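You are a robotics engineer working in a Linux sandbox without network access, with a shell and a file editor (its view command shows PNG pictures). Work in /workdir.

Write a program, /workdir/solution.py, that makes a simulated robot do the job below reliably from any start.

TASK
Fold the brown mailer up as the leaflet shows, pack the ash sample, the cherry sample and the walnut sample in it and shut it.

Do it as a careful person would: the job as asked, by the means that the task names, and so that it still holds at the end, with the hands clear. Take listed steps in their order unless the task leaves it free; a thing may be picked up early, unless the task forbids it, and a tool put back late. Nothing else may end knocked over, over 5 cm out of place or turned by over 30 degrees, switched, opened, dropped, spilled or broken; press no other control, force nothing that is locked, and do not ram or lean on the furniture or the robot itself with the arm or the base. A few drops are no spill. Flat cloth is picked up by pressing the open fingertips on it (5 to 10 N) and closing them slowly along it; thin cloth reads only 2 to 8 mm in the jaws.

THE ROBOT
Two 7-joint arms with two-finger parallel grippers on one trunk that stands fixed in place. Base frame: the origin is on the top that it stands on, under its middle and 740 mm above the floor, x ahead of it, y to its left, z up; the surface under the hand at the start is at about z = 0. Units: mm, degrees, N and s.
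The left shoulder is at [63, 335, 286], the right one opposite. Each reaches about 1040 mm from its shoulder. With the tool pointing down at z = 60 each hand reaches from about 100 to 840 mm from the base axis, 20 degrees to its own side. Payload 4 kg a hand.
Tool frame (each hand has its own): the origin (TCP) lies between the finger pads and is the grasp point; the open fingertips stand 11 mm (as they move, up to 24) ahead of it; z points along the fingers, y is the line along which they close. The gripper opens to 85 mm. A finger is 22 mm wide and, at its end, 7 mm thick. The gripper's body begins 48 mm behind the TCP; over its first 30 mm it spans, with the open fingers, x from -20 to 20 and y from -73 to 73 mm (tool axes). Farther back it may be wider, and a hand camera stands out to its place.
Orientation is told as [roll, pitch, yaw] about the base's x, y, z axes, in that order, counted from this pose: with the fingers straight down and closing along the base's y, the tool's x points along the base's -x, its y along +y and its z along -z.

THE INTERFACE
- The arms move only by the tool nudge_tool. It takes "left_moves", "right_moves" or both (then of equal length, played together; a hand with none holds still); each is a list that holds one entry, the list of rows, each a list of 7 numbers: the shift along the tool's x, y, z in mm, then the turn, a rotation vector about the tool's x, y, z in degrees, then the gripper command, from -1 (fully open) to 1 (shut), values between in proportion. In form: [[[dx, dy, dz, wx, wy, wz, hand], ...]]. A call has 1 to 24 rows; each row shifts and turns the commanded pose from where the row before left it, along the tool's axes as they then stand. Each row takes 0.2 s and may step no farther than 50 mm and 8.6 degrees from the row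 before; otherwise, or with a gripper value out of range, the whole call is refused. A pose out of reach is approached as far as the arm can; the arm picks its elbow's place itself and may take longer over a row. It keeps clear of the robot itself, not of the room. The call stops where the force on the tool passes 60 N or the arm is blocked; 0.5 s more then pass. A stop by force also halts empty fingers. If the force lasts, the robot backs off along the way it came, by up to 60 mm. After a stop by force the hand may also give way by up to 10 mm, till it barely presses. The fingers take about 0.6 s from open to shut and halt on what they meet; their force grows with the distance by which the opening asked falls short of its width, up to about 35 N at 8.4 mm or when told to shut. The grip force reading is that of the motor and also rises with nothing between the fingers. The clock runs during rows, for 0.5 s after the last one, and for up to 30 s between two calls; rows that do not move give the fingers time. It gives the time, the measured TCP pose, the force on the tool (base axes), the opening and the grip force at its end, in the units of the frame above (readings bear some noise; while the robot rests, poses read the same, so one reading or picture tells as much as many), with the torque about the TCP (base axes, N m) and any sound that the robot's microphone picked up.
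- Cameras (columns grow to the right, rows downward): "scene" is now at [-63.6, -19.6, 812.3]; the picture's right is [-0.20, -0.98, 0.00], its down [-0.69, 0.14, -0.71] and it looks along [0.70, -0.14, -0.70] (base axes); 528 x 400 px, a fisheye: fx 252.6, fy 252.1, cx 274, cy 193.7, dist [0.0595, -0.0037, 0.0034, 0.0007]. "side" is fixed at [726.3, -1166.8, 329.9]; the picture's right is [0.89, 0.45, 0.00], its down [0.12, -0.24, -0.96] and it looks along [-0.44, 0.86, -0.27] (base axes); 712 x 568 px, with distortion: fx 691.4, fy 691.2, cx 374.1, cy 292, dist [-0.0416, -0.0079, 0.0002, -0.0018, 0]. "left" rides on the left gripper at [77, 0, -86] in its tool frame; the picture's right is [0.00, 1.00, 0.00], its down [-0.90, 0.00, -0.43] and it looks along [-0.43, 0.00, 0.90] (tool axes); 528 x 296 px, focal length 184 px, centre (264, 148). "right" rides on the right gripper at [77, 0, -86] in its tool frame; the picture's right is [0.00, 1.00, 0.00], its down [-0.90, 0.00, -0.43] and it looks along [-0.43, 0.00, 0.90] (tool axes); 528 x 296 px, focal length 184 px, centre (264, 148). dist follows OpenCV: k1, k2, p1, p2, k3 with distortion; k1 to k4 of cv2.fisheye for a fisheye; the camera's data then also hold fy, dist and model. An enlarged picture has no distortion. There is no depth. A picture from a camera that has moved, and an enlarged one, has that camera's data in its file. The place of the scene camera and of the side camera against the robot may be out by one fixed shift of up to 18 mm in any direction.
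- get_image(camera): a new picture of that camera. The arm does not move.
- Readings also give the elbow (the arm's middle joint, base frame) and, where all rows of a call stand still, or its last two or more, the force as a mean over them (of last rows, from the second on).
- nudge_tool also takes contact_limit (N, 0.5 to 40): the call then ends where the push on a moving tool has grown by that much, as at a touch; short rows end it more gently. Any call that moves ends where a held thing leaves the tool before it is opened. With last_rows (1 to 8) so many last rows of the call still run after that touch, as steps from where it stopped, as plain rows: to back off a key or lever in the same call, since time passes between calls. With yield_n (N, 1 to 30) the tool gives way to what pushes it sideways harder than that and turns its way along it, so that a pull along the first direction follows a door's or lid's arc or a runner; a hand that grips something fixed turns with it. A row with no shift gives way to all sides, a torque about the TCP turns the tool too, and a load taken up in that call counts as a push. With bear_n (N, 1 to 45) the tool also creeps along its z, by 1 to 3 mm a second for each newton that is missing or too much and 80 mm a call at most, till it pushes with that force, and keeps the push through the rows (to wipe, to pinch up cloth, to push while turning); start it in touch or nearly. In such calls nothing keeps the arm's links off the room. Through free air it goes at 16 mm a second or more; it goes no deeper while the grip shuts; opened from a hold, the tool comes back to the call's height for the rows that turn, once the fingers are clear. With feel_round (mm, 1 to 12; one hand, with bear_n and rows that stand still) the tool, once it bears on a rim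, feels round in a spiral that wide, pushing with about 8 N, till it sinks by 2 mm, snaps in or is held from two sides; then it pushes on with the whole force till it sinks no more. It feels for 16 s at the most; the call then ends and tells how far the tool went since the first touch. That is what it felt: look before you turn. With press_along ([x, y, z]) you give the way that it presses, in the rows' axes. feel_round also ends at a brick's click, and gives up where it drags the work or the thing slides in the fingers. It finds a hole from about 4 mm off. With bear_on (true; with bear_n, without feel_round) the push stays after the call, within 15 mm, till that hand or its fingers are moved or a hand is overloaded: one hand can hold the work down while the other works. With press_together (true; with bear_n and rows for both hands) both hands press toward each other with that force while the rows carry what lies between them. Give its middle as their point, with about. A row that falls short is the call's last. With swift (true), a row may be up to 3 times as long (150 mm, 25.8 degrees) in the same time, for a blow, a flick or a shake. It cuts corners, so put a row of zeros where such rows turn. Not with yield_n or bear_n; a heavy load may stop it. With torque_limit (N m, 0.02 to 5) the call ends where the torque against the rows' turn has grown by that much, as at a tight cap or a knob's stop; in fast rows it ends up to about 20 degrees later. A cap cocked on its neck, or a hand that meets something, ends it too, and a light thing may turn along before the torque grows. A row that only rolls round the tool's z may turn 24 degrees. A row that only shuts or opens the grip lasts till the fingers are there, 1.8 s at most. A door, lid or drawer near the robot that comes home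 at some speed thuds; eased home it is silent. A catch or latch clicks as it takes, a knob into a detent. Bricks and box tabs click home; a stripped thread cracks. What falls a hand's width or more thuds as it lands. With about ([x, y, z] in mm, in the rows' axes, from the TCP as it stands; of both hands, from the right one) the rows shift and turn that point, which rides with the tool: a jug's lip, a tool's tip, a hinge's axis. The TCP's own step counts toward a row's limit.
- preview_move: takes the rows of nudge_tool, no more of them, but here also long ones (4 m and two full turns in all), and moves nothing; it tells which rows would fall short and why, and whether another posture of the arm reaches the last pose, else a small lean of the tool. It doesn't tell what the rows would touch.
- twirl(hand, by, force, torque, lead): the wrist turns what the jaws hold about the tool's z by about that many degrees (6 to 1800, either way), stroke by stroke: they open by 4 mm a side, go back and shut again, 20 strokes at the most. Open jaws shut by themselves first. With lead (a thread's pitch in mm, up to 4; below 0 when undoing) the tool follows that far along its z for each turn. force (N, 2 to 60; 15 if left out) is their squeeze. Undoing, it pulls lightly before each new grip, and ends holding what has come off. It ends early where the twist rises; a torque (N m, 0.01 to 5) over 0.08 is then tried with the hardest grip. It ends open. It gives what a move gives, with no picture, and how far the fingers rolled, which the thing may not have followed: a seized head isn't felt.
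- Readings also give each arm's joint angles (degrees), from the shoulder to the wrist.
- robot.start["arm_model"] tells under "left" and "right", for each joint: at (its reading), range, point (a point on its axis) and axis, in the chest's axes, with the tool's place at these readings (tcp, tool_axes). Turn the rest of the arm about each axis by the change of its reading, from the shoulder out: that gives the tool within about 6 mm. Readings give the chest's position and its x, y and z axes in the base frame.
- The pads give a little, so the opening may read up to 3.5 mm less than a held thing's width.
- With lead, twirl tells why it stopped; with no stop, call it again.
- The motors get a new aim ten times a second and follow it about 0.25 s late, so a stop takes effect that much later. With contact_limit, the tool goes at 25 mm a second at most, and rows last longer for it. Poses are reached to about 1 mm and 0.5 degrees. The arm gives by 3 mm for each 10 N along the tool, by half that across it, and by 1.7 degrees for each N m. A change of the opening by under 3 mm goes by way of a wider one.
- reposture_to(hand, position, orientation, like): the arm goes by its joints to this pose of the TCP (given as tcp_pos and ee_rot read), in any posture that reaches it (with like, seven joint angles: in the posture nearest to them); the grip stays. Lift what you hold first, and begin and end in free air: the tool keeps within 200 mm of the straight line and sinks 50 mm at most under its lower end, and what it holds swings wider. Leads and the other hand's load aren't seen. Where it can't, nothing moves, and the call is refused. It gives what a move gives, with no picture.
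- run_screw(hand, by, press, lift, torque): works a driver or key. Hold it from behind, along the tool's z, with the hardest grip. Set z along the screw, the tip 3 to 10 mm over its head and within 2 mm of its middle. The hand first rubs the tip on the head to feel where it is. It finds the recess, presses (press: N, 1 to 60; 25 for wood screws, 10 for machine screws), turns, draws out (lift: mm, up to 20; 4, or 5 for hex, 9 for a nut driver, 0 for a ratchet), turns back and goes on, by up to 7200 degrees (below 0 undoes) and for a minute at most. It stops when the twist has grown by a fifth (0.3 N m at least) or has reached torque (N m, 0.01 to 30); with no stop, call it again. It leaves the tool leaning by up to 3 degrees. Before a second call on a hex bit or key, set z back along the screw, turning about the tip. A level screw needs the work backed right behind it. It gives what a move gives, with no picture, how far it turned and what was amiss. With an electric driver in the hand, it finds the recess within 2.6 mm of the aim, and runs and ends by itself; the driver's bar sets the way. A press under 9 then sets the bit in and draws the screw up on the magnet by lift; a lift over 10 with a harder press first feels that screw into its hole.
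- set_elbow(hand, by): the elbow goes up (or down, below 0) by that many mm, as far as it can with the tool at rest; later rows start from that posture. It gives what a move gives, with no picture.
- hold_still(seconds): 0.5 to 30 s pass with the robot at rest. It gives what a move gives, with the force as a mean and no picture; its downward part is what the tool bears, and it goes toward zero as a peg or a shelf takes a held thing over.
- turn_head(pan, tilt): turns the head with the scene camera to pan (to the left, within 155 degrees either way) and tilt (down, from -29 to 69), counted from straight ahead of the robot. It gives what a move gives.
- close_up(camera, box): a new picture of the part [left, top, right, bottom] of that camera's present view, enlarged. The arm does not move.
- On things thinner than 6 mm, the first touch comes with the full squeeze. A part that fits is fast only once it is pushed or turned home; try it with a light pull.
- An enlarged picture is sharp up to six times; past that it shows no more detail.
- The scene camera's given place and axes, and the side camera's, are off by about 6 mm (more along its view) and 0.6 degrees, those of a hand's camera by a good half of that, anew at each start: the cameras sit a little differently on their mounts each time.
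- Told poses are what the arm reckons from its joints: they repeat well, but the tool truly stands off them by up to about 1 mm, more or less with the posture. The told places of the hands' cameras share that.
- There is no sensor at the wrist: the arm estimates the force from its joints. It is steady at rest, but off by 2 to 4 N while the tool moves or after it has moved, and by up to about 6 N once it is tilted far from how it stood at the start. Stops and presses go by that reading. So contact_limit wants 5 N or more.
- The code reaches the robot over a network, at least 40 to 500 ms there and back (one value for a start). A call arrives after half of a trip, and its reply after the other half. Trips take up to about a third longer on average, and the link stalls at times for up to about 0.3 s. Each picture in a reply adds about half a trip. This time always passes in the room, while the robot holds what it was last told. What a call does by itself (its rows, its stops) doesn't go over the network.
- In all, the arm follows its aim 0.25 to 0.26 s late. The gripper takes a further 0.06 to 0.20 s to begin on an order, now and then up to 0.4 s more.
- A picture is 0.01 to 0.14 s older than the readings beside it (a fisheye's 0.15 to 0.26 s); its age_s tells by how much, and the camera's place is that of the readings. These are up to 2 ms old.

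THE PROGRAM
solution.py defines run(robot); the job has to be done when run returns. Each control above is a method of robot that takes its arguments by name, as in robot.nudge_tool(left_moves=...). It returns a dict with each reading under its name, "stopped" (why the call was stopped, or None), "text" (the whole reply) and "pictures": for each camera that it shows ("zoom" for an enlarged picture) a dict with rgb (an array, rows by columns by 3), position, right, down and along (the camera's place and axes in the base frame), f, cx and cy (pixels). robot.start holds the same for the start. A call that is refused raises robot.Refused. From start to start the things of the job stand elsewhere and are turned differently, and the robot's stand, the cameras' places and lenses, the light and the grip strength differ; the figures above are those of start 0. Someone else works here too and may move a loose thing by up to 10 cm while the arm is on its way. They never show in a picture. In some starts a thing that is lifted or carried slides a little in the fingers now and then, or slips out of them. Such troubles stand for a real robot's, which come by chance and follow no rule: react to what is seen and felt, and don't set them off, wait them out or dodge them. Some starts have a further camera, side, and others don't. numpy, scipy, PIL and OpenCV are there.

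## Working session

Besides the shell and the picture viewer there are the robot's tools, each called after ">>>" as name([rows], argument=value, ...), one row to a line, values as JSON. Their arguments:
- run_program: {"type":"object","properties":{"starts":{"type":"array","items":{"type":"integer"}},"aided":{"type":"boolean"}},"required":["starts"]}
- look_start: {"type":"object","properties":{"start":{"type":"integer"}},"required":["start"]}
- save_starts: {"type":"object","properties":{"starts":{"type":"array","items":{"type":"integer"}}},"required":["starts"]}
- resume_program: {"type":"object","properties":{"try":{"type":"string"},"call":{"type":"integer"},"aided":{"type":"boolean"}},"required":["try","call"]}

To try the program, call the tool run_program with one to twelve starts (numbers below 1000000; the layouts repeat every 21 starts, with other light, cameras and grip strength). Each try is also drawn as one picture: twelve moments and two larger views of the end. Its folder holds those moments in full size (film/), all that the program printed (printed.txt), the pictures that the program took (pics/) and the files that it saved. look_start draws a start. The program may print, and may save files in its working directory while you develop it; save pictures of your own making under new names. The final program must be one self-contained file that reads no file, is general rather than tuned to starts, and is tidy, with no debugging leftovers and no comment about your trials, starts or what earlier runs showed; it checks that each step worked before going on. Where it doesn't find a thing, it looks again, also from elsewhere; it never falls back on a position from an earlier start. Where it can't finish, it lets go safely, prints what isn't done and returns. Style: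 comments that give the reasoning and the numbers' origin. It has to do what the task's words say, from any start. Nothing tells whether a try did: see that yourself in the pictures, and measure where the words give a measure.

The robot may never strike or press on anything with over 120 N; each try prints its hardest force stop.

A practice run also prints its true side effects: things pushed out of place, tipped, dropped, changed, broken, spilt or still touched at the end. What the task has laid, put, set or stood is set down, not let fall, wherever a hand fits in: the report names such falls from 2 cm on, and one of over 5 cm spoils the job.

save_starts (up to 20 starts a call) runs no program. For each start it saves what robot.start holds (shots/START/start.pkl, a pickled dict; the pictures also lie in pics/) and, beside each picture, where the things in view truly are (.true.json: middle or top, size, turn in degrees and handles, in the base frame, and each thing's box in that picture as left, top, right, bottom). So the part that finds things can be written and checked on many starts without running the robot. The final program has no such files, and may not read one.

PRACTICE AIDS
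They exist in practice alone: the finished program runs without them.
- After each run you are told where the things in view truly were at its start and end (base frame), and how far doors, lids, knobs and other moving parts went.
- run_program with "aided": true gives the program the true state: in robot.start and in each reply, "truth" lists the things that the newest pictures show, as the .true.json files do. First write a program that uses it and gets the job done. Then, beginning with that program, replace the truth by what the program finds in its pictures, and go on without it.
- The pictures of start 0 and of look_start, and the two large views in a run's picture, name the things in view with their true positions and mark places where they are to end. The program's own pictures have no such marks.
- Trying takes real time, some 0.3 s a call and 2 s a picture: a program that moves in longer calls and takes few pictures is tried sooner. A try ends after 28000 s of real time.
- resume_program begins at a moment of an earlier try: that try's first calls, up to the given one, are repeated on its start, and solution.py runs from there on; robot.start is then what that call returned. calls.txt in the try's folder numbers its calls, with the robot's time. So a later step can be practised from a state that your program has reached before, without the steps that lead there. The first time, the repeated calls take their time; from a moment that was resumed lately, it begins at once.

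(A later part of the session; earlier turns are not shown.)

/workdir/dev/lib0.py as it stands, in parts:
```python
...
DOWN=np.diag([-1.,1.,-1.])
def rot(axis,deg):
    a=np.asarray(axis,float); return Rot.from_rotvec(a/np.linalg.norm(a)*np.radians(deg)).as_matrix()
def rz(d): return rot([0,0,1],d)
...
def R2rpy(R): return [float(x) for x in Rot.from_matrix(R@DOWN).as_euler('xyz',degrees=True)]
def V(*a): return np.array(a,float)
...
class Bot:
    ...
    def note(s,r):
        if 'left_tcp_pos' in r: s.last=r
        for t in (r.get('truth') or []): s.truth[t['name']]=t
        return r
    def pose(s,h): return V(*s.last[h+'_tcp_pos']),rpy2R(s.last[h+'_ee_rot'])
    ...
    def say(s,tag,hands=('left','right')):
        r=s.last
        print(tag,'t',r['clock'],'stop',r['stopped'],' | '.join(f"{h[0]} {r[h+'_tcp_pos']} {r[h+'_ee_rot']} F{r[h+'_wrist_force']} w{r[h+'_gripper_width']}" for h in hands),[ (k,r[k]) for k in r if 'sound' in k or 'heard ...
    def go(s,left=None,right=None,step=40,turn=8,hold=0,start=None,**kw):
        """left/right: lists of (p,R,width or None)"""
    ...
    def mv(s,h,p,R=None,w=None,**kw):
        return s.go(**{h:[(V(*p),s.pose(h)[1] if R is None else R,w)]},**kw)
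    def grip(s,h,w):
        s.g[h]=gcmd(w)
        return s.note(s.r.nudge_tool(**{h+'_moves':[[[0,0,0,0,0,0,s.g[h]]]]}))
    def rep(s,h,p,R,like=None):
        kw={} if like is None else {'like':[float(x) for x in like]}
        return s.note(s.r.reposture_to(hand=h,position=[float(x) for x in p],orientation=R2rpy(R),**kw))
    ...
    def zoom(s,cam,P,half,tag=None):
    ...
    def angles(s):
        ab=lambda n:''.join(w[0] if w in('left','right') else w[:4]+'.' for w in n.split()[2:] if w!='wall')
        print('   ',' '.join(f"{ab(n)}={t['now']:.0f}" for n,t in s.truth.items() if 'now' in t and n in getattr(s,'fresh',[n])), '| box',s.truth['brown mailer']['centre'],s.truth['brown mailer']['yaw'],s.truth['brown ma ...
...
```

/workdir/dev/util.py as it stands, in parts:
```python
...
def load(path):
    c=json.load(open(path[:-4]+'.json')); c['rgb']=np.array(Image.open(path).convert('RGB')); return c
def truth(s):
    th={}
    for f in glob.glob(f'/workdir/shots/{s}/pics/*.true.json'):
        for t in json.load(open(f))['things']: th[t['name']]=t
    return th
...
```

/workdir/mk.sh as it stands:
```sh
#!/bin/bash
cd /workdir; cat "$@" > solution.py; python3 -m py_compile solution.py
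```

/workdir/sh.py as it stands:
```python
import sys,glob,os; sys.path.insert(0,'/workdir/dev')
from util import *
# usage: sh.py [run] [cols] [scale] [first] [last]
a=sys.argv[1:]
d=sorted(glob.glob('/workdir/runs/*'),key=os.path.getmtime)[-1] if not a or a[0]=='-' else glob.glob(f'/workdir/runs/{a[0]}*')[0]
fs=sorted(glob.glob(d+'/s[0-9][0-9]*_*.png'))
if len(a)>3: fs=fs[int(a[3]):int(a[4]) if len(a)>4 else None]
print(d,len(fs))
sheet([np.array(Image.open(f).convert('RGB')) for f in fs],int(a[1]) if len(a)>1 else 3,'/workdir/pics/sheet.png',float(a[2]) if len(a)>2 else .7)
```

```bash
cd /workdir; python3 sh.py; cat runs/003*/printed.txt | cut -c1-260
```

```text
/workdir/runs/003_start2 9
[{'name': 'brown mailer', 'centre': [192.0, -204.0, 2.0], 'size': [206.0, 123.0, 3.0], 'yaw': -111.0, 'tilt': 0, 'foot_top_z': [0.0, 3.0]}, {'name': 'ash sample', 'centre': [377.0, -560.0, 8.0], 'size': [90.0, 48.0, 16.0], 'yaw': 95.0, 'tilt': 0, 'foot_top_z':
a t 2.2 stop None l [453.0, -82.3, 254.9] [0.0, -0.1, 0.0] F[-0.3, -0.3, 0.1] w85.2 | r [400.1, -299.2, 250.4] [-0.2, 0.1, -0.1] F[1.3, 0.1, -1.1] w0.0 []
a t 4.7 stop None l [453.0, -82.2, 255.0] [0.0, -0.1, 0.0] F[0.3, -0.4, 0.1] w85.2 | r [399.6, -300.3, 249.5] [-0.1, 0.0, -38.4] F[0.4, -0.1, -0.8] w0.0 []
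a t 11.1 stop None l [452.9, -82.3, 255.1] [0.0, -0.1, 0.0] F[0.1, 0.0, -0.4] w85.2 | r [400.8, -299.9, 250.6] [0.1, -0.1, 30.2] F[-0.7, 0.0, -1.9] w0.0 []
a t 13.5 stop None l [453.0, -82.2, 254.8] [0.0, -0.1, 0.0] F[0.0, -0.3, -0.5] w85.2 | r [230.1, -199.1, 299.6] [-0.1, -0.5, -0.2] F[0.5, 0.1, -0.6] w84.7 []
a t 16.3 stop None l [453.0, -82.2, 255.0] [0.0, -0.1, 0.0] F[-0.1, -0.1, -0.3] w85.2 | r [208.7, -202.1, 133.3] [0.0, 0.1, -0.4] F[-0.7, -0.8, -1.2] w24.5 []
touch t 17.1 stop None l [452.9, -82.3, 255.1] [0.0, -0.1, 0.0] F[-0.1, -0.1, -0.2] w85.2 | r [208.6, -202.1, 133.3] [0.0, 0.1, -0.4] F[-0.8, -1.1, -0.8] w0.0 []
clock: 17.1
left_tcp_pos: [452.9, -82.3, 255.1]
left_ee_rot: [0.0, -0.1, 0.0]
left_wrist_force: [-0.1, -0.1, -0.2]
left_ft_torque: [-0.07, 0.03, 0.11]
left_gripper_width: 85.2
left_gripper_force: 0.0
left_joint angles: [68.6, 43.2, 49.1, 62.9, 148.7, -86.0, -26.2]
left_elbow: [173.0, 61.1, 588.9]
right_tcp_pos: [208.6, -202.1, 133.3]
right_ee_rot: [0.0, 0.1, -0.4]
right_wrist_force: [-0.8, -1.1, -0.8]
right_ft_torque: [0.06, -0.08, 0.18]
right_gripper_width: 0.0
right_gripper_force: 24.6
right_joint angles: [96.7, 66.3, 127.5, 144.9, -46.5, 89.5, -124.3]
right_elbow: [30.1, 55.9, 450.1]
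right hand out of reach, approached as far as the arm can: row 1 (row 1: joint 4 at its end (1 is at the shoulder); short by 31.0 mm and 0.0 degrees)
right joints allow a turn about the tool's z of: [10.0, -360.0]
chest position: [-0.2, -0.1, 285.7]
chest axes: [[1.0, 0.0, 0.0], [0.0, 1.0, 0.0], [0.0, 0.0, 1.0]]
head pan, tilt: [-13.3, 68.8]
still t 18.3 stop None r [208.6, -202.1, 133.3] [0.0, 0.1, -0.4] F[-0.8, -0.9, -0.9] w0.0 []
still t 19.6 stop None r [208.6, -202.1, 133.3] [0.0, 0.1, -0.4] F[-0.9, -0.5, -0.8] w0.0 []
still t 20.8 stop None r [208.6, -202.1, 133.3] [0.0, 0.1, -0.4] F[-0.7, 0.0, -0.9] w0.0 []
+1 t 21.7 stop None r [209.3, -201.7, 132.3] [-0.1, 0.1, -0.4] F[-2.1, 0.6, -0.6] w0.0 []
+1 t 22.5 stop None r [209.1, -201.5, 132.4] [-0.1, 0.1, -0.5] F[0.3, -0.9, -0.1] w0.0 []
+1 t 23.4 stop None r [209.0, -201.5, 132.3] [0.0, 0.1, -0.4] F[0.3, -1.1, -0.7] w0.0 []
+1 t 24.2 stop None r [209.0, -201.5, 132.3] [0.0, 0.1, -0.4] F[0.1, -1.0, -0.6] w0.0 []
0 t 25.1 stop None r [209.0, -201.5, 132.3] [0.0, 0.1, -0.4] F[-0.1, -1.4, -0.6] w0.0 []
0 t 25.9 stop None r [209.0, -201.5, 132.3] [0.0, 0.1, -0.4] F[0.0, -1.2, -0.8] w0.0 []
0 t 26.8 stop None r [209.0, -201.5, 132.3] [0.0, 0.1, -0.4] F[0.1, -1.2, -0.5] w0.0 []
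up t 27.6 stop None r [208.9, -201.4, 152.1] [0.1, 0.1, -0.4] F[0.2, -0.4, -0.4] w0.0 []
touch open t 30.4 stop None l [452.9, -82.3, 255.1] [0.0, -0.1, 0.0] F[-0.2, -0.8, -0.4] w85.2 | r [208.4, -201.9, 133.5] [0.0, 0.1, -0.4] F[0.2, 0.0, -0.9] w85.2 []
bear t 31.5 stop None l [452.9, -82.3, 255.1] [-0.1, -0.1, 0.0] F[-0.5, -0.8, -0.3] w85.2 | r [215.0, -202.8, 128.5] [3.2, 4.5, 1.1] F[28.6, -12.5, -18.6] w85.2 []
clock: 31.5
left_tcp_pos: [452.9, -82.3, 255.1]
left_ee_rot: [-0.1, -0.1, 0.0]
left_wrist_force: [-0.5, -0.8, -0.3]
left_ft_torque: [0.08, 0.0, 0.06]
left_gripper_width: 85.2
left_gripper_force: 0.1
left_joint angles: [68.7, 43.2, 49.1, 62.9, 148.7, -86.0, -26.2]
left_elbow: [173.0, 61.1, 588.9]
right_tcp_pos: [215.0, -202.8, 128.5]
right_ee_rot: [3.2, 4.5, 1.1]
right_wrist_force: [28.6, -12.5, -18.6]
right_ft_torque: [2.08, 3.67, 0.72]
right_gripper_width: 85.2
right_gripper_force: 0.0
right_joint angles: [83.8, 72.8, 128.4, 143.6, -45.8, 101.1, -110.2]
right_elbow: [118.9, 69.0, 406.2]
right hand out of reach, approached as far as the arm can: row 1 (row 1: the arm would meet the robot's body; short by 0.0 mm and 0.0 degrees)
right joints allow a turn about the tool's z of: [70.0, -360.0]
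chest position: [-0.2, -0.1, 285.7]
chest axes: [[1.0, 0.0, 0.0], [0.0, 1.0, 0.0], [0.0, 0.0, 1.0]]
head pan, tilt: [-13.3, 68.8]
slide t 34.1 stop None l [452.9, -82.3, 255.1] [0.0, -0.1, 0.0] F[-0.8, -0.7, -0.5] w85.2 | r [210.3, -122.2, 98.9] [-0.2, 0.0, -0.4] F[-0.6, -0.3, -1.2] w85.2 []
    llid.wing.=0 lback.ear.=0 linne.=0 ltop.=0 lid.=-0 loute.=0 back.=-0 lfron.ear.=-0 fron.=0 route.=0 | box [192.0, -204.0, 2.0] -111.0 0
turn t 37.0 stop stopped in row 7 (right hand): the arm was blocked (upper arm on the robot's body); the commanded pose is now the measured one l [452.9, -82.3, 255.0] [0.0, -0.1, 0.0] F[-0.8, -0.7, -0.9] w85.2 | r [213.9, -125.3, 74.9] [-0.1, 0.4, 17.3] F[-0.
    llid.wing.=0 lback.ear.=0 linne.=0 ltop.=0 lid.=-0 loute.=0 back.=-0 lfron.ear.=-0 fron.=0 route.=0 | box [192.0, -204.0, 2.0] -111.0 0
```

View /workdir/pics/sheet.png

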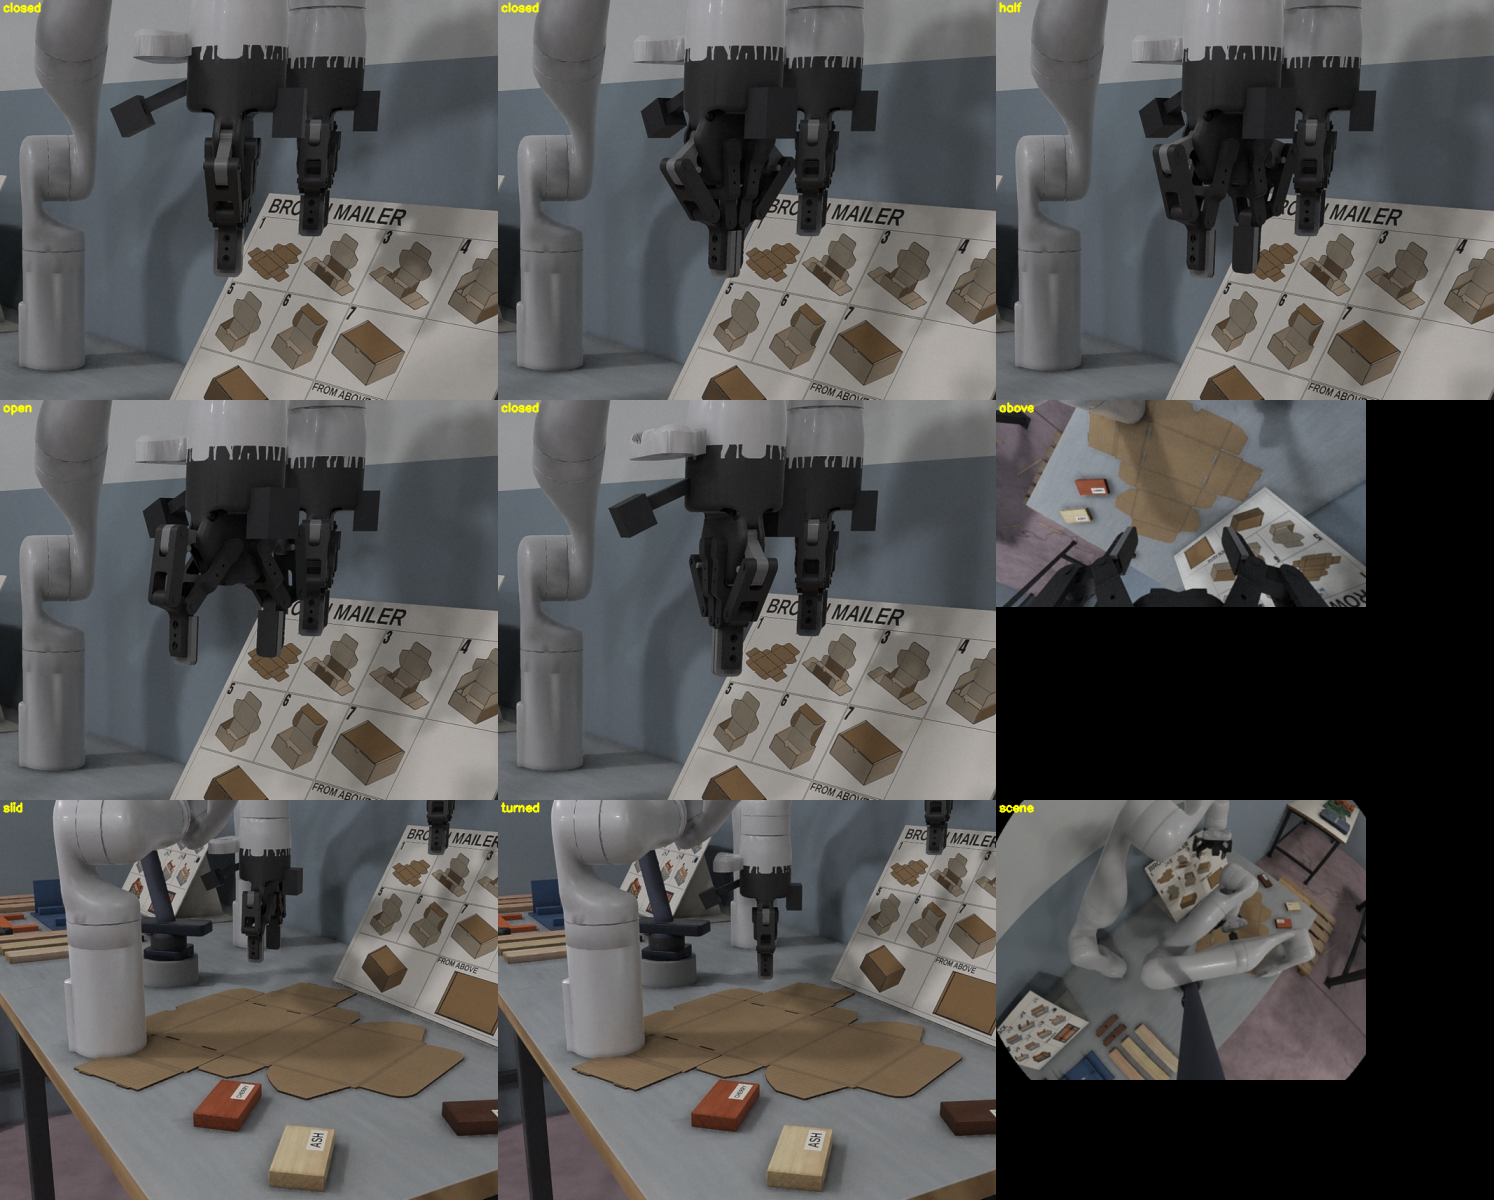

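```bash
cd /workdir; cat > dev/kin0.py <<'E'
class Kin:
    def __init__(s,start,h):
        m=start['arm_model'][h]; s.h=h
        C=np.array(start['chest axes'],float).T; c=V(*start['chest position'])
        s.q0=V(*m['at']); s.lim=np.array(m['range'],float)
        s.pt=np.array(m['point'])@C.T+c; ax=np.array(m['axis'])@C.T; s.ax=ax/np.linalg.norm(ax,axis=1)[:,None]
        s.tcp=C@V(*m['tcp'])+c; s.R=Rot.from_matrix(C@np.array(m['tool_axes']).T).as_matrix()
        s.K=[np.array([[0,-a[2],a[1]],[a[2],0,-a[0]],[-a[1],a[0],0]]) for a in s.ax]
        s.K2=[k@k for k in s.K]
    def fk(s,q):
        R=np.eye(3); t=np.zeros(3); P=[];A=[]
        d=np.radians(V(*q)-s.q0)
        for i in range(7):
            P.append(R@s.pt[i]+t); A.append(R@s.ax[i])
            Ri=np.eye(3)+np.sin(d[i])*s.K[i]+(1-np.cos(d[i]))*s.K2[i]
            t=t+R@(s.pt[i]-Ri@s.pt[i]); R=R@Ri
        return R@s.tcp+t,R@s.R,np.array(P),np.array(A)
    def ik(s,p,R,q,pull=None,n=60):
        q=V(*q)
        for it in range(n):
            pp,RR,P,A=s.fk(q)
            e=np.r_[(p-pp)/300,Rot.from_matrix(R@RR.T).as_rotvec()]
            J=np.vstack([np.cross(A,pp-P).T/300,A.T])
            Ji=J.T@np.linalg.inv(J@J.T+1e-3*np.eye(6))
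            dq=Ji@e
            if pull is not None and it<n-12: dq+=(np.eye(7)-Ji@J)@pull(q)*.5
            m=np.abs(dq).max()
            q=np.clip(q+np.degrees(dq*min(1,.4/max(m,1e-9))),s.lim[:,0]+1,s.lim[:,1]-1)
            if pull is None and m<1e-4: break
        return q,np.linalg.norm(e)*300
    def upright(s,p,R,j3=0):
        """elbow-up postures"""
        w=V(*p)-309*R[:,2]-s.pt[1]
        az=np.degrees(np.arctan2(w[1],w[0]))*np.sign(s.ax[0][2])
        out=[]
        sg=1 if s.h=='left' else -1
        for base in s.seeds(az):
          for q5,q6 in((0,60),(90,-60),(-90,-60),(90,60),(-90,60),(0,-40)):
            for q7 in(-110,0,110):
                q=V(*base,q5,q6,q7)
                pull=lambda q:np.radians(np.r_[0,0,base[2]+j3-q[2],0,0,0,0])
                q,e=s.ik(V(*p),R,q,pull,40)
                if e<1 and not any(np.abs(q-o).max()<10 for o in out): out.append(q)
        return out
E
python3 - <<'E'
import pickle
exec(open('/workdir/dev/lib0.py').read()); exec(open('/workdir/dev/kin0.py').read())
np.set_printoptions(precision=1,suppress=True,linewidth=200)
for s in range(0,20):
    st=pickle.load(open(f'/workdir/shots/{s}/start.pkl','rb'))
    print(s,st['left_joint angles'],st['right_joint angles'],st['chest position'],st['pictures']['scene']['position'])
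st=pickle.load(open(f'/workdir/shots/2/start.pkl','rb'))
for h in('left','right'):
    k=Kin(st,h)
    for q in([0]*7,[0,30,0,90,0,60,0],[30,30,0,90,0,60,0],[0,30,0,90,0,60,30]):
        p,R,P,A=k.fk(q); print(h,q,p,np.array(R2rpy(R)),P[3],P[5])
k=Kin(st,'right'); print(k.fk([96.7, 66.3, 127.5, 144.9, -46.5, 89.5, -124.3])[0])
E
```

```text
0 [31.4, 41.8, -10.0, 43.7, 6.7, 94.9, 141.7] [42.5, 20.5, 83.1, 94.0, -20.4, 83.9, -137.6] [-0.1, 0.0, 285.9] [-63.6 -19.6 812.3]
1 [51.9, 25.6, 1.8, 68.2, -0.7, 86.2, 129.9] [-34.0, 24.2, 10.3, 89.2, -4.6, 67.0, -134.8] [0.1, 0.0, 285.8] [-60.4 -37.9 827.3]
2 [68.6, 43.3, 49.1, 62.9, 148.7, -86.1, -26.2] [-7.8, 12.5, 28.3, 90.7, -6.1, 78.4, -143.1] [-0.2, -0.1, 285.7] [-97.1 -14.8 777.8]
3 [33.2, 42.4, -6.7, 47.8, 4.5, 89.9, 141.8] [-21.0, 25.7, 21.3, 84.1, -9.5, 72.0, -136.7] [0.2, 0.1, 285.7] [-116.8  -72.5  794.3]
4 [56.8, 23.9, 12.1, 72.1, -4.9, 84.5, 134.8] [27.9, 20.0, 63.5, 98.5, -18.6, 73.2, -140.2] [0.1, -0.1, 286.0] [-128.2  -56.1  777.7]
5 [47.6, 27.9, -8.5, 63.8, 3.8, 88.7, 124.5] [-9.9, 15.0, 31.0, 87.3, -7.8, 79.8, -138.5] [0.0, 0.1, 285.9] [-101.4  -27.   777.8]
6 [51.8, 26.4, 2.2, 78.3, -1.0, 75.3, 130.5] [-15.8, 25.4, 29.0, 80.1, -12.3, 77.6, -135.0] [-0.0, -0.1, 285.7] [-75.5 -63.6 825.6]
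7 [39.4, 46.9, 0.2, 38.8, -0.1, 94.3, 140.8] [-7.7, 25.0, 32.5, 84.3, -13.6, 74.7, -138.6] [0.1, -0.1, 286.1] [-105.4  -35.8  778.2]
8 [48.5, 38.1, 3.9, 58.9, -2.4, 83.0, 134.8] [3.2, 22.5, 40.9, 87.1, -15.0, 75.9, -140.8] [0.1, -0.0, 285.9] [-105.8  -35.1  777.7]
9 [30.3, 40.9, -10.7, 45.2, 7.0, 94.3, 142.1] [-15.8, 26.9, 26.0, 82.3, -11.9, 73.5, -137.2] [0.0, 0.0, 285.8] [-110.1  -60.6  788.7]
10 [39.5, 47.3, 1.3, 33.0, -1.0, 99.6, 141.3] [25.4, 18.0, 62.2, 100.7, -16.8, 71.3, -139.0] [-0.1, -0.1, 285.9] [-110.1  -47.   780.5]
11 [38.4, 42.2, 6.1, 49.4, -4.1, 88.4, 146.2] [-14.0, 27.3, 27.5, 81.0, -12.8, 74.9, -137.8] [0.0, -0.0, 285.7] [-67.3 -58.  834.3]
12 [49.6, 37.3, 8.0, 49.3, -4.9, 93.7, 136.4] [13.2, 20.6, 48.1, 95.2, -16.0, 71.4, -142.0] [-0.1, -0.0, 285.8] [-91.9 -39.4 788.8]
13 [50.2, 47.4, 34.8, 42.9, -25.0, 94.8, 152.7] [12.5, 16.3, 46.9, 96.2, -12.4, 73.0, -143.0] [0.1, 0.1, 285.8] [-113.1  -72.4  796.3]
14 [40.3, 25.8, -16.4, 68.8, 7.1, 86.3, 124.3] [-7.6, 23.4, 37.2, 77.5, -13.9, 83.6, -136.0] [0.1, -0.1, 285.9] [-113.3  -92.   820.7]
15 [36.2, 42.4, 1.4, 40.6, -0.9, 97.0, 144.7] [-22.4, 23.0, 23.9, 80.0, -9.3, 78.9, -133.7] [-0.1, -0.1, 285.7] [-71.7 -47.  814.8]
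16 [50.3, 38.2, 7.6, 59.4, -4.7, 82.7, 136.3] [-0.9, 25.3, 36.3, 85.7, -15.2, 74.1, -141.2] [-0.0, 0.1, 285.8] [-92.1 -46.6 792.2]
17 [41.1, 27.1, -13.2, 81.6, 6.3, 72.0, 125.2] [-8.9, 13.1, 29.1, 90.1, -6.6, 78.5, -141.5] [-0.0, 0.0, 285.8] [-66.5 -52.5 829.1]
18 [36.0, 45.1, -5.3, 39.7, 3.8, 95.3, 140.6] [-17.6, 24.1, 28.2, 77.9, -11.3, 80.7, -134.5] [-0.0, -0.0, 285.7] [-101.3  -79.3  812.7]
19 [50.5, 38.6, 7.6, 60.8, -4.8, 80.8, 136.2] [29.4, 17.7, 64.6, 91.2, -16.1, 81.3, -143.4] [-0.0, -0.2, 285.7] [-103.7  -94.1  835.1]
left [0, 0, 0, 0, 0, 0, 0] [  59.8  328.6 1330.4] [180.   0.   0.] [ 59.7 335.3 706.5] [  59.8  328.8 1020.9]
left [0, 30, 0, 90, 0, 60, 0] [542.3 328.8 183.4] [  -0.   -0. -180.] [270.1 335.4 650.1] [542.3 328.9 492.9]
left [30, 30, 0, 90, 0, 60, 0] [477.1  87.7 183.4] [ -0.  -0. 150.] [244.7 229.5 650.1] [477.2  87.7 492.9]
left [0, 30, 0, 90, 0, 60, 30] [542.3 328.8 183.4] [ -0.  -0. 150.] [270.1 335.4 650.1] [542.3 328.9 492.9]
right [0, 0, 0, 0, 0, 0, 0] [  59.9 -328.7 1330.4] [-180.   -0.    0.] [  59.9 -335.5  706.5] [  59.8 -328.9 1020.9]
right [0, 30, 0, 90, 0, 60, 0] [ 542.5 -328.6  183.5] [   0.    0. -180.] [ 270.3 -335.5  650.1] [ 542.5 -328.8  493. ]
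right [30, 30, 0, 90, 0, 60, 0] [477.1 -87.5 183.5] [   0.    0. -150.] [ 244.8 -229.5  650.1] [477.2 -87.6 493. ]
right [0, 30, 0, 90, 0, 60, 30] [ 542.5 -328.7  183.5] [   0.    0. -150.] [ 270.3 -335.5  650.1] [ 542.5 -328.8  493. ]
[ 208.8 -202.3  133.5]
```

```bash
cd /workdir; cat > dev/kin0.py <<'E'
SH={'left':V(60,330,286),'right':V(60,-330,286)}
SG={'left':V(-1,1,1,1,1,1,1),'right':V(1,1,-1,1,-1,1,-1)}
LIM=np.array([[-175,175],[-126,126],[-175,175],[2,145],[-175,175],[-117,117],[-175,175]],float)
L1,L2,L3=420.8,314.4,309.5
def ry(d): return rot([0,1,0],d)
def unit(v): return v/np.linalg.norm(v)
def wrap(a): return (a+180)%360-180
def ik(h,p,R,sw=0,flip=False):
    S=SH[h]; W=V(*p)-L3*R[:,2]; d=np.linalg.norm(W-S)
    if not 243<d<L1+L2-.5: return None
    n=(W-S)/d; up=unit(V(0,0,1)-n*n[2])
    a=(L1**2-L2**2+d*d)/(2*d)
    E=S+a*n+np.sqrt(L1**2-a*a)*(rot(n,sw)@up)
    e=unit(E-S); f=unit(W-E)
    q1=np.degrees(np.arctan2(e[1],e[0])); q2=np.degrees(np.arccos(e[2]))
    M=rz(q1)@ry(q2); g=M.T@f
    q3=np.degrees(np.arctan2(g[1],g[0])); q4=np.degrees(np.arccos(g[2]))
    M=M@rz(q3)@ry(q4); T=M.T@R@rz(180)
    q5=np.degrees(np.arctan2(T[1,2],T[0,2])); q6=np.degrees(np.arccos(np.clip(T[2,2],-1,1)))
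    if flip: q5,q6=q5+180,-q6
    T=(rz(q5)@ry(q6)).T@T
    q7=np.degrees(np.arctan2(T[1,0],T[0,0]))
    return wrap(V(q1,q2,q3,q4,q5,q6,q7)*SG[h])
def margin(q): return -99 if q is None else float(np.min(np.minimum(q-LIM[:,0],LIM[:,1]-q)))
def swivel(h,p,R,E):
    S=SH[h]; W=V(*p)-L3*R[:,2]; n=unit(W-S); up=unit(V(0,0,1)-n*n[2]); e=V(*E)-S
    return np.degrees(np.arctan2(e@np.cross(n,up),e@up))
def tool(z,x):
    z=unit(V(*z)); x=V(*x); x=unit(x-z*(x@z)); return np.column_stack([x,np.cross(z,x),z])
def post(b,h,p,R,sw=0):
    qs=[ik(h,p,R,sw,f) for f in(False,True)]
    q=qs[0] if margin(qs[0])>10 else max(qs,key=margin)
    r=b.rep(h,p,R,q); print('post',h,np.round(q),r[h+'_joint angles'])
E
cat > dev/e2.py <<'E'
def run(robot):
    b=Bot(robot)
    t=b.truth['brown mailer']; C=V(*t['centre'][:2],0); M=rz(t['yaw']); U,W,Z=M.T
    B=lambda u,v,z:C+M@V(u,v,z)
    def look(tag):
        b.zoom('side',B(0,-40,40),220,tag); b.angles()
    RL=tool(-Z*np.cos(.6)-U*np.sin(.6),-U)
    RR=tool(-Z,-W)
    b.grip('left',0); b.grip('right',0)
    post(b,'right',B(-40,-150,200),RR)
    b.mv('left',b.pose('left')[0]*V(1,1,0)+V(0,0,340))
    post(b,'left',B(40,20,300),RL)
    b.mv('left',B(40,20,45),RL); b.say('l')
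    b.mv('left',B(40,20,10),RL,contact_limit=6); b.say('l touch')
    b.note(robot.nudge_tool(left_moves=[[[0,0,0,0,0,0,1]]*4],bear_n=12,bear_on=True)); b.say('bear')
    b.mv('right',B(-40,-150,40),RR); b.say('r')
    b.mv('right',B(-40,-150,10),RR,contact_limit=6); b.say('r touch'); print(b.last['text'])
    b.go(right=[b.pose('right')],hold=2); b.say('still',['right'])
    z0=b.pose('right')[0][2]
    b.mv('right',B(-40,-150,z0+3),RR); b.say('up',['right'])
    b.mv('right',B(-40,-150,z0+1),RR); b.say('dn',['right'])
    b.mv('right',B(-40,-130,z0+1),RR,contact_limit=5,step=1); b.say('edge')
    look('edge')
    p0=b.pose('right')[0]; v0=(p0-C)@W
    print('v0',v0)
    def arc(a): 
        a=np.radians(a); return B(-40,v0+68.5*(1-np.cos(a))+.5,z0+1+68.5*np.sin(a))
    for a0,a1 in((0,10),(10,20),(20,30)):
        b.go(right=[(arc(a),RR) for a in np.linspace(a0,a1,6)[1:]]); b.say(f'arc{a1}'); look(f'arc{a1}')
    # now the finger's lower corner pushes the outer face, 50 mm from the crease
    def push(a,r=50):
        a=np.radians(a); return B(-40,-61.5-r*np.cos(a)-11-1.5,z0+1.5+r*np.sin(a))
    b.go(right=[(push(a),RR) for a in (30,45,60,75,90)],step=8,hold=2); b.say('90'); look('held90')
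    b.go(right=[(B(-40,-160,z0+50),RR)],step=15); look('free90')
    b.note(robot.hold_still(seconds=10)); look('free90_10s')
    b.go(right=[(B(-40,-160,z0+10),RR)]+[(push(a),RR) for a in (30,45,60,75,90,100,110,120)],step=10,hold=2); b.say('120'); look('held120')
    b.go(right=[(B(-40,-160,z0+50),RR)],step=15); look('free120')
    b.go(right=[(B(-40,-160,z0+10),RR)]+[(push(a),RR) for a in (30,45,60,75,90,100,110,120,135,150)],step=10,hold=2); b.say('150'); look('held150')
    b.go(right=[(push(120),RR),(push(90),RR),(B(-40,-160,z0+50),RR)],step=15); look('free150')
    b.note(robot.hold_still(seconds=20)); look('free150_20s')
E
./mk.sh dev/lib0.py dev/kin0.py dev/e2.py; python3 - <<'E'
exec(open('/workdir/dev/lib0.py').read()); exec(open('/workdir/dev/kin0.py').read())
p=V(415.4, -441.0, 332.7); sw=swivel('right',p,DOWN,[180.0, -235.0, 678.2]); print(sw,ik('right',p,DOWN,sw))
p=V(543.2, -11.0, 318.3); sw=swivel('left',p,DOWN,[302.0, 189.0, 600.1]); print(sw,ik('left',p,DOWN,sw))
E
cat > pr.sh <<'E'
#!/bin/bash
d=$(ls -dt /workdir/runs/${1}* | head -1); cut -c1-${2:-250} $d/printed.txt
E
chmod +x pr.sh
```

```text
-29.468529361307993 [  38.197205     21.33109354   77.74884692   92.25504717  -20.96493117
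   83.46669618 -138.82288501]
-10.419220625297102 [ 30.23956796  41.75773609 -13.59815858  43.89583161   9.04439701
  95.09058217 140.3410603 ]
```

>>> run_program(starts=[4], aided=true)

```text
start 4: the program ran to its end; ended at 94 s after 38 calls; force stops 0; side effects: sample box is still touched; picture: runs/004_start4/film.png
truly, at the start (base frame, mm): brown mailer middle [315.0, -347.0, 2.0], turned 89.0 degrees; ash sample middle [493.0, -685.0, 8.0], turned -119.0 degrees; brown mailer inside top [311.0, -347.0, 3.0], turned 89.0 degrees; cherry sample middle [687.0, -565.0, 8.0], turned 4.0 degrees; walnut sample middle [568.0, -421.0, 8.0], turned 159.0 degrees; brown mailer left front ear middle [407.0, -476.0, 2.0], turned to -0.0 degrees (shut 90.0, open 0.0); brown mailer front wall middle [411.0, -349.0, 2.0], turned to 0.0 degrees (shut 90.0, open 0.0); brown mailer left outer wall middle [313.0, -485.0, 2.0], turned to 0.0 degrees (shut 90.0, open 0.0); brown mailer left wall top middle [312.0, -523.0, 2.0], turned to 0.0 degrees (shut 90.0, open 0.0); brown mailer left inner wall middle [311.0, -560.0, 2.0], turned to 0.0 degrees (shut 90.0, open 0.0); leaflet middle [581.0, -117.0, 133.0], turned -43.0 degrees; brown mailer right inner wall middle [319.0, -134.0, 2.0], turned to 0.0 degrees (shut 90.0, open 0.0); brown mailer left back ear middle [218.0, -473.0, 2.0], turned to 0.0 degrees (shut 90.0, open 0.0); brown mailer right wall top middle [319.0, -171.0, 2.0], turned to 0.0 degrees (shut 90.0, open 0.0); brown mailer right front ear middle [412.0, -221.0, 2.0], turned to -0.0 degrees (shut 90.0, open 0.0); brown mailer back wall middle [219.0, -345.0, 2.0], turned to -0.0 degrees (shut 90.0, open 0.0)
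truly, at the end (base frame, mm): brown mailer middle [315.0, -353.0, 2.0], turned 88.0 degrees; ash sample middle [493.0, -685.0, 8.0], turned -119.0 degrees; brown mailer inside top [311.0, -353.0, 3.0], turned 88.0 degrees; cherry sample middle [687.0, -565.0, 8.0], turned 4.0 degrees; walnut sample middle [568.0, -421.0, 8.0], turned 159.0 degrees; brown mailer back wall middle [219.0, -350.0, 2.0], turned to 0.0 degrees (shut 90.0, open 0.0); brown mailer front wall middle [411.0, -355.0, 2.0], turned to 0.8 degrees (shut 90.0, open 0.0); brown mailer right outer wall middle [318.0, -215.0, 2.0], turned to 0.0 degrees (shut 90.0, open 0.0); brown mailer right back ear middle [224.0, -223.0, 2.0], turned to 0.0 degrees (shut 90.0, open 0.0); brown mailer left front ear middle [406.0, -483.0, 2.0], turned to -0.0 degrees (shut 90.0, open 0.0); brown mailer right wall top middle [319.0, -177.0, 2.0], turned to -0.0 degrees (shut 90.0, open 0.0); brown mailer right front ear middle [413.0, -228.0, 2.0], turned to -0.0 degrees (shut 90.0, open 0.0); brown mailer lid middle [124.0, -348.0, 2.0], turned to -0.0 degrees (shut 90.0, open 0.0); brown mailer right inner wall middle [320.0, -140.0, 2.0], turned to -0.0 degrees (shut 90.0, open 0.0); brown mailer left outer wall middle [311.0, -491.0, 2.0], turned to 0.0 degrees (shut 90.0, open 0.0); brown mailer left back ear middle [217.0, -478.0, 2.0], turned to 0.0 degrees (shut 90.0, open 0.0)
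truly, parts that move: brown mailer left front ear turns from 90 (shut) to 0 (open) degrees: -0 at the start, -0 to -0 on the way, -0 at the end; brown mailer front wall turns from 90 (shut) to 0 (open) degrees: 0 at the start, 0 to 0.9 on the way, 0.8 at the end; brown mailer left outer wall turns from 90 (shut) to 0 (open) degrees: 0 at the start, 0 to 0 on the way, 0 at the end; brown mailer left wall top turns from 90 (shut) to 0 (open) degrees: 0 at the start, 0 to 0 on the way, -0 at the end; brown mailer left inner wall turns from 90 (shut) to 0 (open) degrees: 0 at the start, 0 to 0 on the way, 0 at the end; brown mailer right inner wall turns from 90 (shut) to 0 (open) degrees: 0 at the start, 0 to 0 on the way, -0 at the end; brown mailer left back ear turns from 90 (shut) to 0 (open) degrees: 0 at the start, 0 to 0 on the way, 0 at the end; brown mailer right wall top turns from 90 (shut) to 0 (open) degrees: 0 at the start, 0 to 0 on the way, -0 at the end
, 179.1] F[0.6, -1.8, -0.4] w0.0 []
    lfron.ear.=-0 fron.=1 loute.=0 rinne.=-0 lback.ear.=0 rtop.=-0 rfron.ear.=0 back.=0 route.=0 rback.ear.=0 lid.=0 | box [315.0, -352.0, 2.0] 88.0 0
arc20 t 36.0 stop None l [295.8, -313.0, 28.1] [-0.3, 34.6, 89.1] F[0.4, 2.6, 12.2] w0.0 | r [449.9, -389.1, 47.7] [0.0, -0.2, 179.1] F[1.0, -1.4, -0.8] w0.0 []
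    lfron.ear.=-0 fron.=1 loute.=0 rinne.=-0 lback.ear.=0 rtop.=-0 rfron.ear.=0 back.=0 route.=0 rback.ear.=0 lid.=-0 | box [315.0, -352.0, 2.0] 88.0 0
arc30 t 38.0 stop None l [295.8, -313.0, 28.1] [-0.3, 34.6, 89.1] F[-0.1, 3.2, 12.4] w0.0 | r [446.1, -389.5, 59.6] [0.0, -0.1, 178.6] F[1.0, -0.6, -0.3] w0.0 []
    lfron.ear.=-0 fron.=1 loute.=0 rinne.=-0 lback.ear.=0 rtop.=-0 rfron.ear.=0 back.=0 route.=0 rback.ear.=0 lid.=-0 | box [315.0, -352.0, 2.0] 88.0 0
90 t 41.7 stop None l [295.8, -313.1, 28.1] [-0.3, 34.6, 89.1] F[0.0, 2.7, 12.5] w0.0 | r [387.7, -388.3, 75.2] [-0.1, 0.2, 179.0] F[0.7, -0.5, -0.1] w0.0 []
    lfron.ear.=-0 fron.=1 loute.=0 ltop.=-0 rinne.=-0 rtop.=-0 rfron.ear.=0 back.=0 route.=0 rback.ear.=0 lid.=-0 | box [315.0, -352.0, 2.0] 88.0 0
    lfron.ear.=-0 fron.=1 loute.=0 rinne.=-0 lback.ear.=0 rtop.=-0 rfron.ear.=0 back.=0 route.=0 rback.ear.=0 lid.=-0 | box [315.0, -352.0, 2.0] 88.0 0
    lfron.ear.=-0 fron.=1 loute.=0 rinne.=-0 lback.ear.=0 rtop.=-0 rfron.ear.=0 back.=0 route.=0 rback.ear.=0 lid.=-0 | box [315.0, -352.0, 2.0] 88.0 0
120 t 60.3 stop None l [295.9, -313.5, 27.9] [-0.3, 34.6, 89.1] F[0.1, 2.6, 12.0] w0.0 | r [363.2, -387.4, 68.9] [0.1, -0.2, 179.0] F[1.0, -0.3, -0.1] w0.0 []
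    lfron.ear.=-0 fron.=1 loute.=0 ltop.=-0 rinne.=-0 rtop.=-0 rfron.ear.=0 back.=0 route.=0 rback.ear.=0 lid.=-0 | box [315.0, -352.0, 2.0] 88.0 0
    lfron.ear.=-0 fron.=1 loute.=0 rinne.=-0 lback.ear.=0 rtop.=-0 rfron.ear.=0 back.=0 route.=0 rback.ear.=0 lid.=-0 | box [315.0, -352.0, 2.0] 88.0 0
150 t 69.7 stop None l [295.9, -313.6, 27.9] [-0.3, 34.6, 89.1] F[-1.3, 2.3, 12.3] w0.0 | r [345.5, -387.8, 50.1] [-0.1, 0.1, 179.0] F[0.1, -0.7, 0.5] w0.0 []
    lfron.ear.=-0 fron.=1 loute.=0 ltop.=-0 lback.ear.=0 rtop.=-0 rfron.ear.=-0 back.=0 route.=0 rback.ear.=0 lid.=-0 | box [315.0, -352.0, 2.0] 88.0 0
    lfron.ear.=-0 fron.=1 loute.=0 rinne.=-0 lback.ear.=0 rtop.=-0 rfron.ear.=-0 back.=0 route.=0 rback.ear.=0 lid.=-0 | box [315.0, -353.0, 2.0] 88.0 0
    lfron.ear.=-0 fron.=1 loute.=0 rinne.=-0 lback.ear.=0 rtop.=-0 rfron.ear.=-0 back.=0 route.=0 rback.ear.=0 lid.=-0 | box [315.0, -353.0, 2.0] 88.0 0
```

```bash
cd /workdir; python3 sh.py - 4 .6; ./pr.sh
```

```text
/workdir/runs/004_start4 12
post right [ -8.  20.   0. 103.   0.  57.   7.] [-7.7, 20.1, 1.1, 103.0, -0.4, 56.9, 8.0]
post left [ 63.  31.   0.  75. -22.  45.  40.] [62.3, 31.4, -0.4, 75.3, -22.2, 44.5, 40.4]
l t 19.4 stop None l [295.8, -307.2, 46.1] [-0.1, 34.5, 88.8] F[-0.5, -0.8, -1.2] w0.0 | r [464.0, -389.9, 199.7] [0.1, 0.0, 179.0] F[0.6, -0.7, -0.7] w0.0 []
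l touch t 21.1 stop stopped in row 1 (left hand): the force on the tool changed by as much as was asked; the commanded pose now lies on the row's line, as far along as the tool got l [296.2, -307.2, 28.4] [-0.1, 34.3, 88.8] F[0.4, -1.6, -0.9] w0.0 | 
bear t 22.5 stop None l [296.8, -311.6, 28.0] [-0.4, 34.6, 88.7] F[1.3, 3.8, 10.9] w0.0 | r [464.0, -389.9, 199.7] [0.1, 0.0, 179.0] F[0.8, -1.2, -0.9] w0.0 []
r t 23.9 stop None l [296.8, -311.6, 28.0] [-0.4, 34.6, 88.7] F[1.5, 4.2, 10.9] w0.0 | r [465.1, -389.6, 40.1] [0.1, -0.1, 179.0] F[0.1, 0.1, 0.8] w0.0 []
r touch t 25.6 stop stopped in row 1 (right hand): the force on the tool changed by as much as was asked; the commanded pose now lies on the row's line, as far along as the tool got l [296.8, -311.6, 28.0] [-0.4, 34.6, 88.7] F[1.5, 3.9, 10.8] w0.0 | 
clock: 25.6
left_tcp_pos: [296.8, -311.6, 28.0]
left_ee_rot: [-0.4, 34.6, 88.7]
left_wrist_force: [1.5, 3.9, 10.8]
left_still pressing with: 12
left_ft_torque: [0.01, 0.21, -0.32]
left_gripper_width: 0.0
left_gripper_force: 12.1
left_joint angles: [52.1, 55.3, -18.0, 89.9, -25.4, 6.6, 57.0]
left_elbow: [276.0, 61.0, 527.2]
right_tcp_pos: [464.0, -389.6, 23.8]
right_ee_rot: [0.1, 0.0, 179.0]
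right_wrist_force: [-0.1, -1.2, 0.9]
right_ft_torque: [0.23, 0.17, 0.01]
right_gripper_width: 0.0
right_gripper_force: 16.6
right_joint angles: [-8.0, 39.0, 0.8, 113.8, -0.9, 27.2, 8.4]
right_elbow: [321.1, -372.2, 613.2]
right joints allow a turn about the tool's z of: [240.0, -230.0]
chest position: [0.1, -0.1, 286.0]
chest axes: [[1.0, 0.0, 0.0001], [0.0, 1.0, -0.0001], [-0.0001, 0.0001, 1.0]]
head pan, tilt: [-60.4, 68.8]
stopped in row 1 (right hand): the force on the tool changed by as much as was asked; the commanded pose now lies on the row's line, as far along as the tool got
still t 26.8 stop None r [464.1, -389.6, 23.8] [0.1, 0.0, 179.0] F[-0.1, -1.1, 0.3] w0.0 []
up t 27.6 stop None r [463.8, -389.5, 26.9] [0.1, 0.0, 179.0] F[0.6, -1.7, -0.1] w0.0 []
dn t 28.5 stop None r [465.1, -389.0, 24.9] [0.1, 0.0, 179.0] F[0.2, -2.2, 0.0] w0.0 []
edge t 31.9 stop stopped in row 14 (right hand): the force on the tool changed by as much as was asked; the commanded pose now lies on the row's line, as far along as the tool got l [295.7, -312.6, 28.1] [-0.3, 34.6, 89.1] F[0.2, 2.4, 10.7] w0.0 | r 
    lfron.ear.=-0 fron.=0 loute.=0 rinne.=-0 lback.ear.=0 rtop.=-0 rfron.ear.=0 back.=0 route.=0 rback.ear.=0 lid.=-0 | box [315.0, -352.0, 2.0] 89.0 0
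v0 -140.92560985644178
arc10 t 34.0 stop None l [295.8, -313.0, 28.1] [-0.3, 34.6, 89.1] F[0.5, 2.6, 12.2] w0.0 | r [454.5, -389.3, 36.4] [0.0, -0.1, 179.1] F[0.6, -1.8, -0.4] w0.0 []
    lfron.ear.=-0 fron.=1 loute.=0 rinne.=-0 lback.ear.=0 rtop.=-0 rfron.ear.=0 back.=0 route.=0 rback.ear.=0 lid.=0 | box [315.0, -352.0, 2.0] 88.0 0
arc20 t 36.0 stop None l [295.8, -313.0, 28.1] [-0.3, 34.6, 89.1] F[0.4, 2.6, 12.2] w0.0 | r [449.9, -389.1, 47.7] [0.0, -0.2, 179.1] F[1.0, -1.4, -0.8] w0.0 []
    lfron.ear.=-0 fron.=1 loute.=0 rinne.=-0 lback.ear.=0 rtop.=-0 rfron.ear.=0 back.=0 route.=0 rback.ear.=0 lid.=-0 | box [315.0, -352.0, 2.0] 88.0 0
arc30 t 38.0 stop None l [295.8, -313.0, 28.1] [-0.3, 34.6, 89.1] F[-0.1, 3.2, 12.4] w0.0 | r [446.1, -389.5, 59.6] [0.0, -0.1, 178.6] F[1.0, -0.6, -0.3] w0.0 []
    lfron.ear.=-0 fron.=1 loute.=0 rinne.=-0 lback.ear.=0 rtop.=-0 rfron.ear.=0 back.=0 route.=0 rback.ear.=0 lid.=-0 | box [315.0, -352.0, 2.0] 88.0 0
90 t 41.7 stop None l [295.8, -313.1, 28.1] [-0.3, 34.6, 89.1] F[0.0, 2.7, 12.5] w0.0 | r [387.7, -388.3, 75.2] [-0.1, 0.2, 179.0] F[0.7, -0.5, -0.1] w0.0 []
    lfron.ear.=-0 fron.=1 loute.=0 ltop.=-0 rinne.=-0 rtop.=-0 rfron.ear.=0 back.=0 route.=0 rback.ear.=0 lid.=-0 | box [315.0, -352.0, 2.0] 88.0 0
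    lfron.ear.=-0 fron.=1 loute.=0 rinne.=-0 lback.ear.=0 rtop.=-0 rfron.ear.=0 back.=0 route.=0 rback.ear.=0 lid.=-0 | box [315.0, -352.0, 2.0] 88.0 0
    lfron.ear.=-0 fron.=1 loute.=0 rinne.=-0 lback.ear.=0 rtop.=-0 rfron.ear.=0 back.=0 route.=0 rback.ear.=0 lid.=-0 | box [315.0, -352.0, 2.0] 88.0 0
120 t 60.3 stop None l [295.9, -313.5, 27.9] [-0.3, 34.6, 89.1] F[0.1, 2.6, 12.0] w0.0 | r [363.2, -387.4, 68.9] [0.1, -0.2, 179.0] F[1.0, -0.3, -0.1] w0.0 []
    lfron.ear.=-0 fron.=1 loute.=0 ltop.=-0 rinne.=-0 rtop.=-0 rfron.ear.=0 back.=0 route.=0 rback.ear.=0 lid.=-0 | box [315.0, -352.0, 2.0] 88.0 0
    lfron.ear.=-0 fron.=1 loute.=0 rinne.=-0 lback.ear.=0 rtop.=-0 rfron.ear.=0 back.=0 route.=0 rback.ear.=0 lid.=-0 | box [315.0, -352.0, 2.0] 88.0 0
150 t 69.7 stop None l [295.9, -313.6, 27.9] [-0.3, 34.6, 89.1] F[-1.3, 2.3, 12.3] w0.0 | r [345.5, -387.8, 50.1] [-0.1, 0.1, 179.0] F[0.1, -0.7, 0.5] w0.0 []
    lfron.ear.=-0 fron.=1 loute.=0 ltop.=-0 lback.ear.=0 rtop.=-0 rfron.ear.=-0 back.=0 route.=0 rback.ear.=0 lid.=-0 | box [315.0, -352.0, 2.0] 88.0 0
    lfron.ear.=-0 fron.=1 loute.=0 rinne.=-0 lback.ear.=0 rtop.=-0 rfron.ear.=-0 back.=0 route.=0 rback.ear.=0 lid.=-0 | box [315.0, -353.0, 2.0] 88.0 0
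    lfron.ear.=-0 fron.=1 loute.=0 rinne.=-0 lback.ear.=0 rtop.=-0 rfron.ear.=-0 back.=0 route.=0 rback.ear.=0 lid.=-0 | box [315.0, -353.0, 2.0] 88.0 0
```

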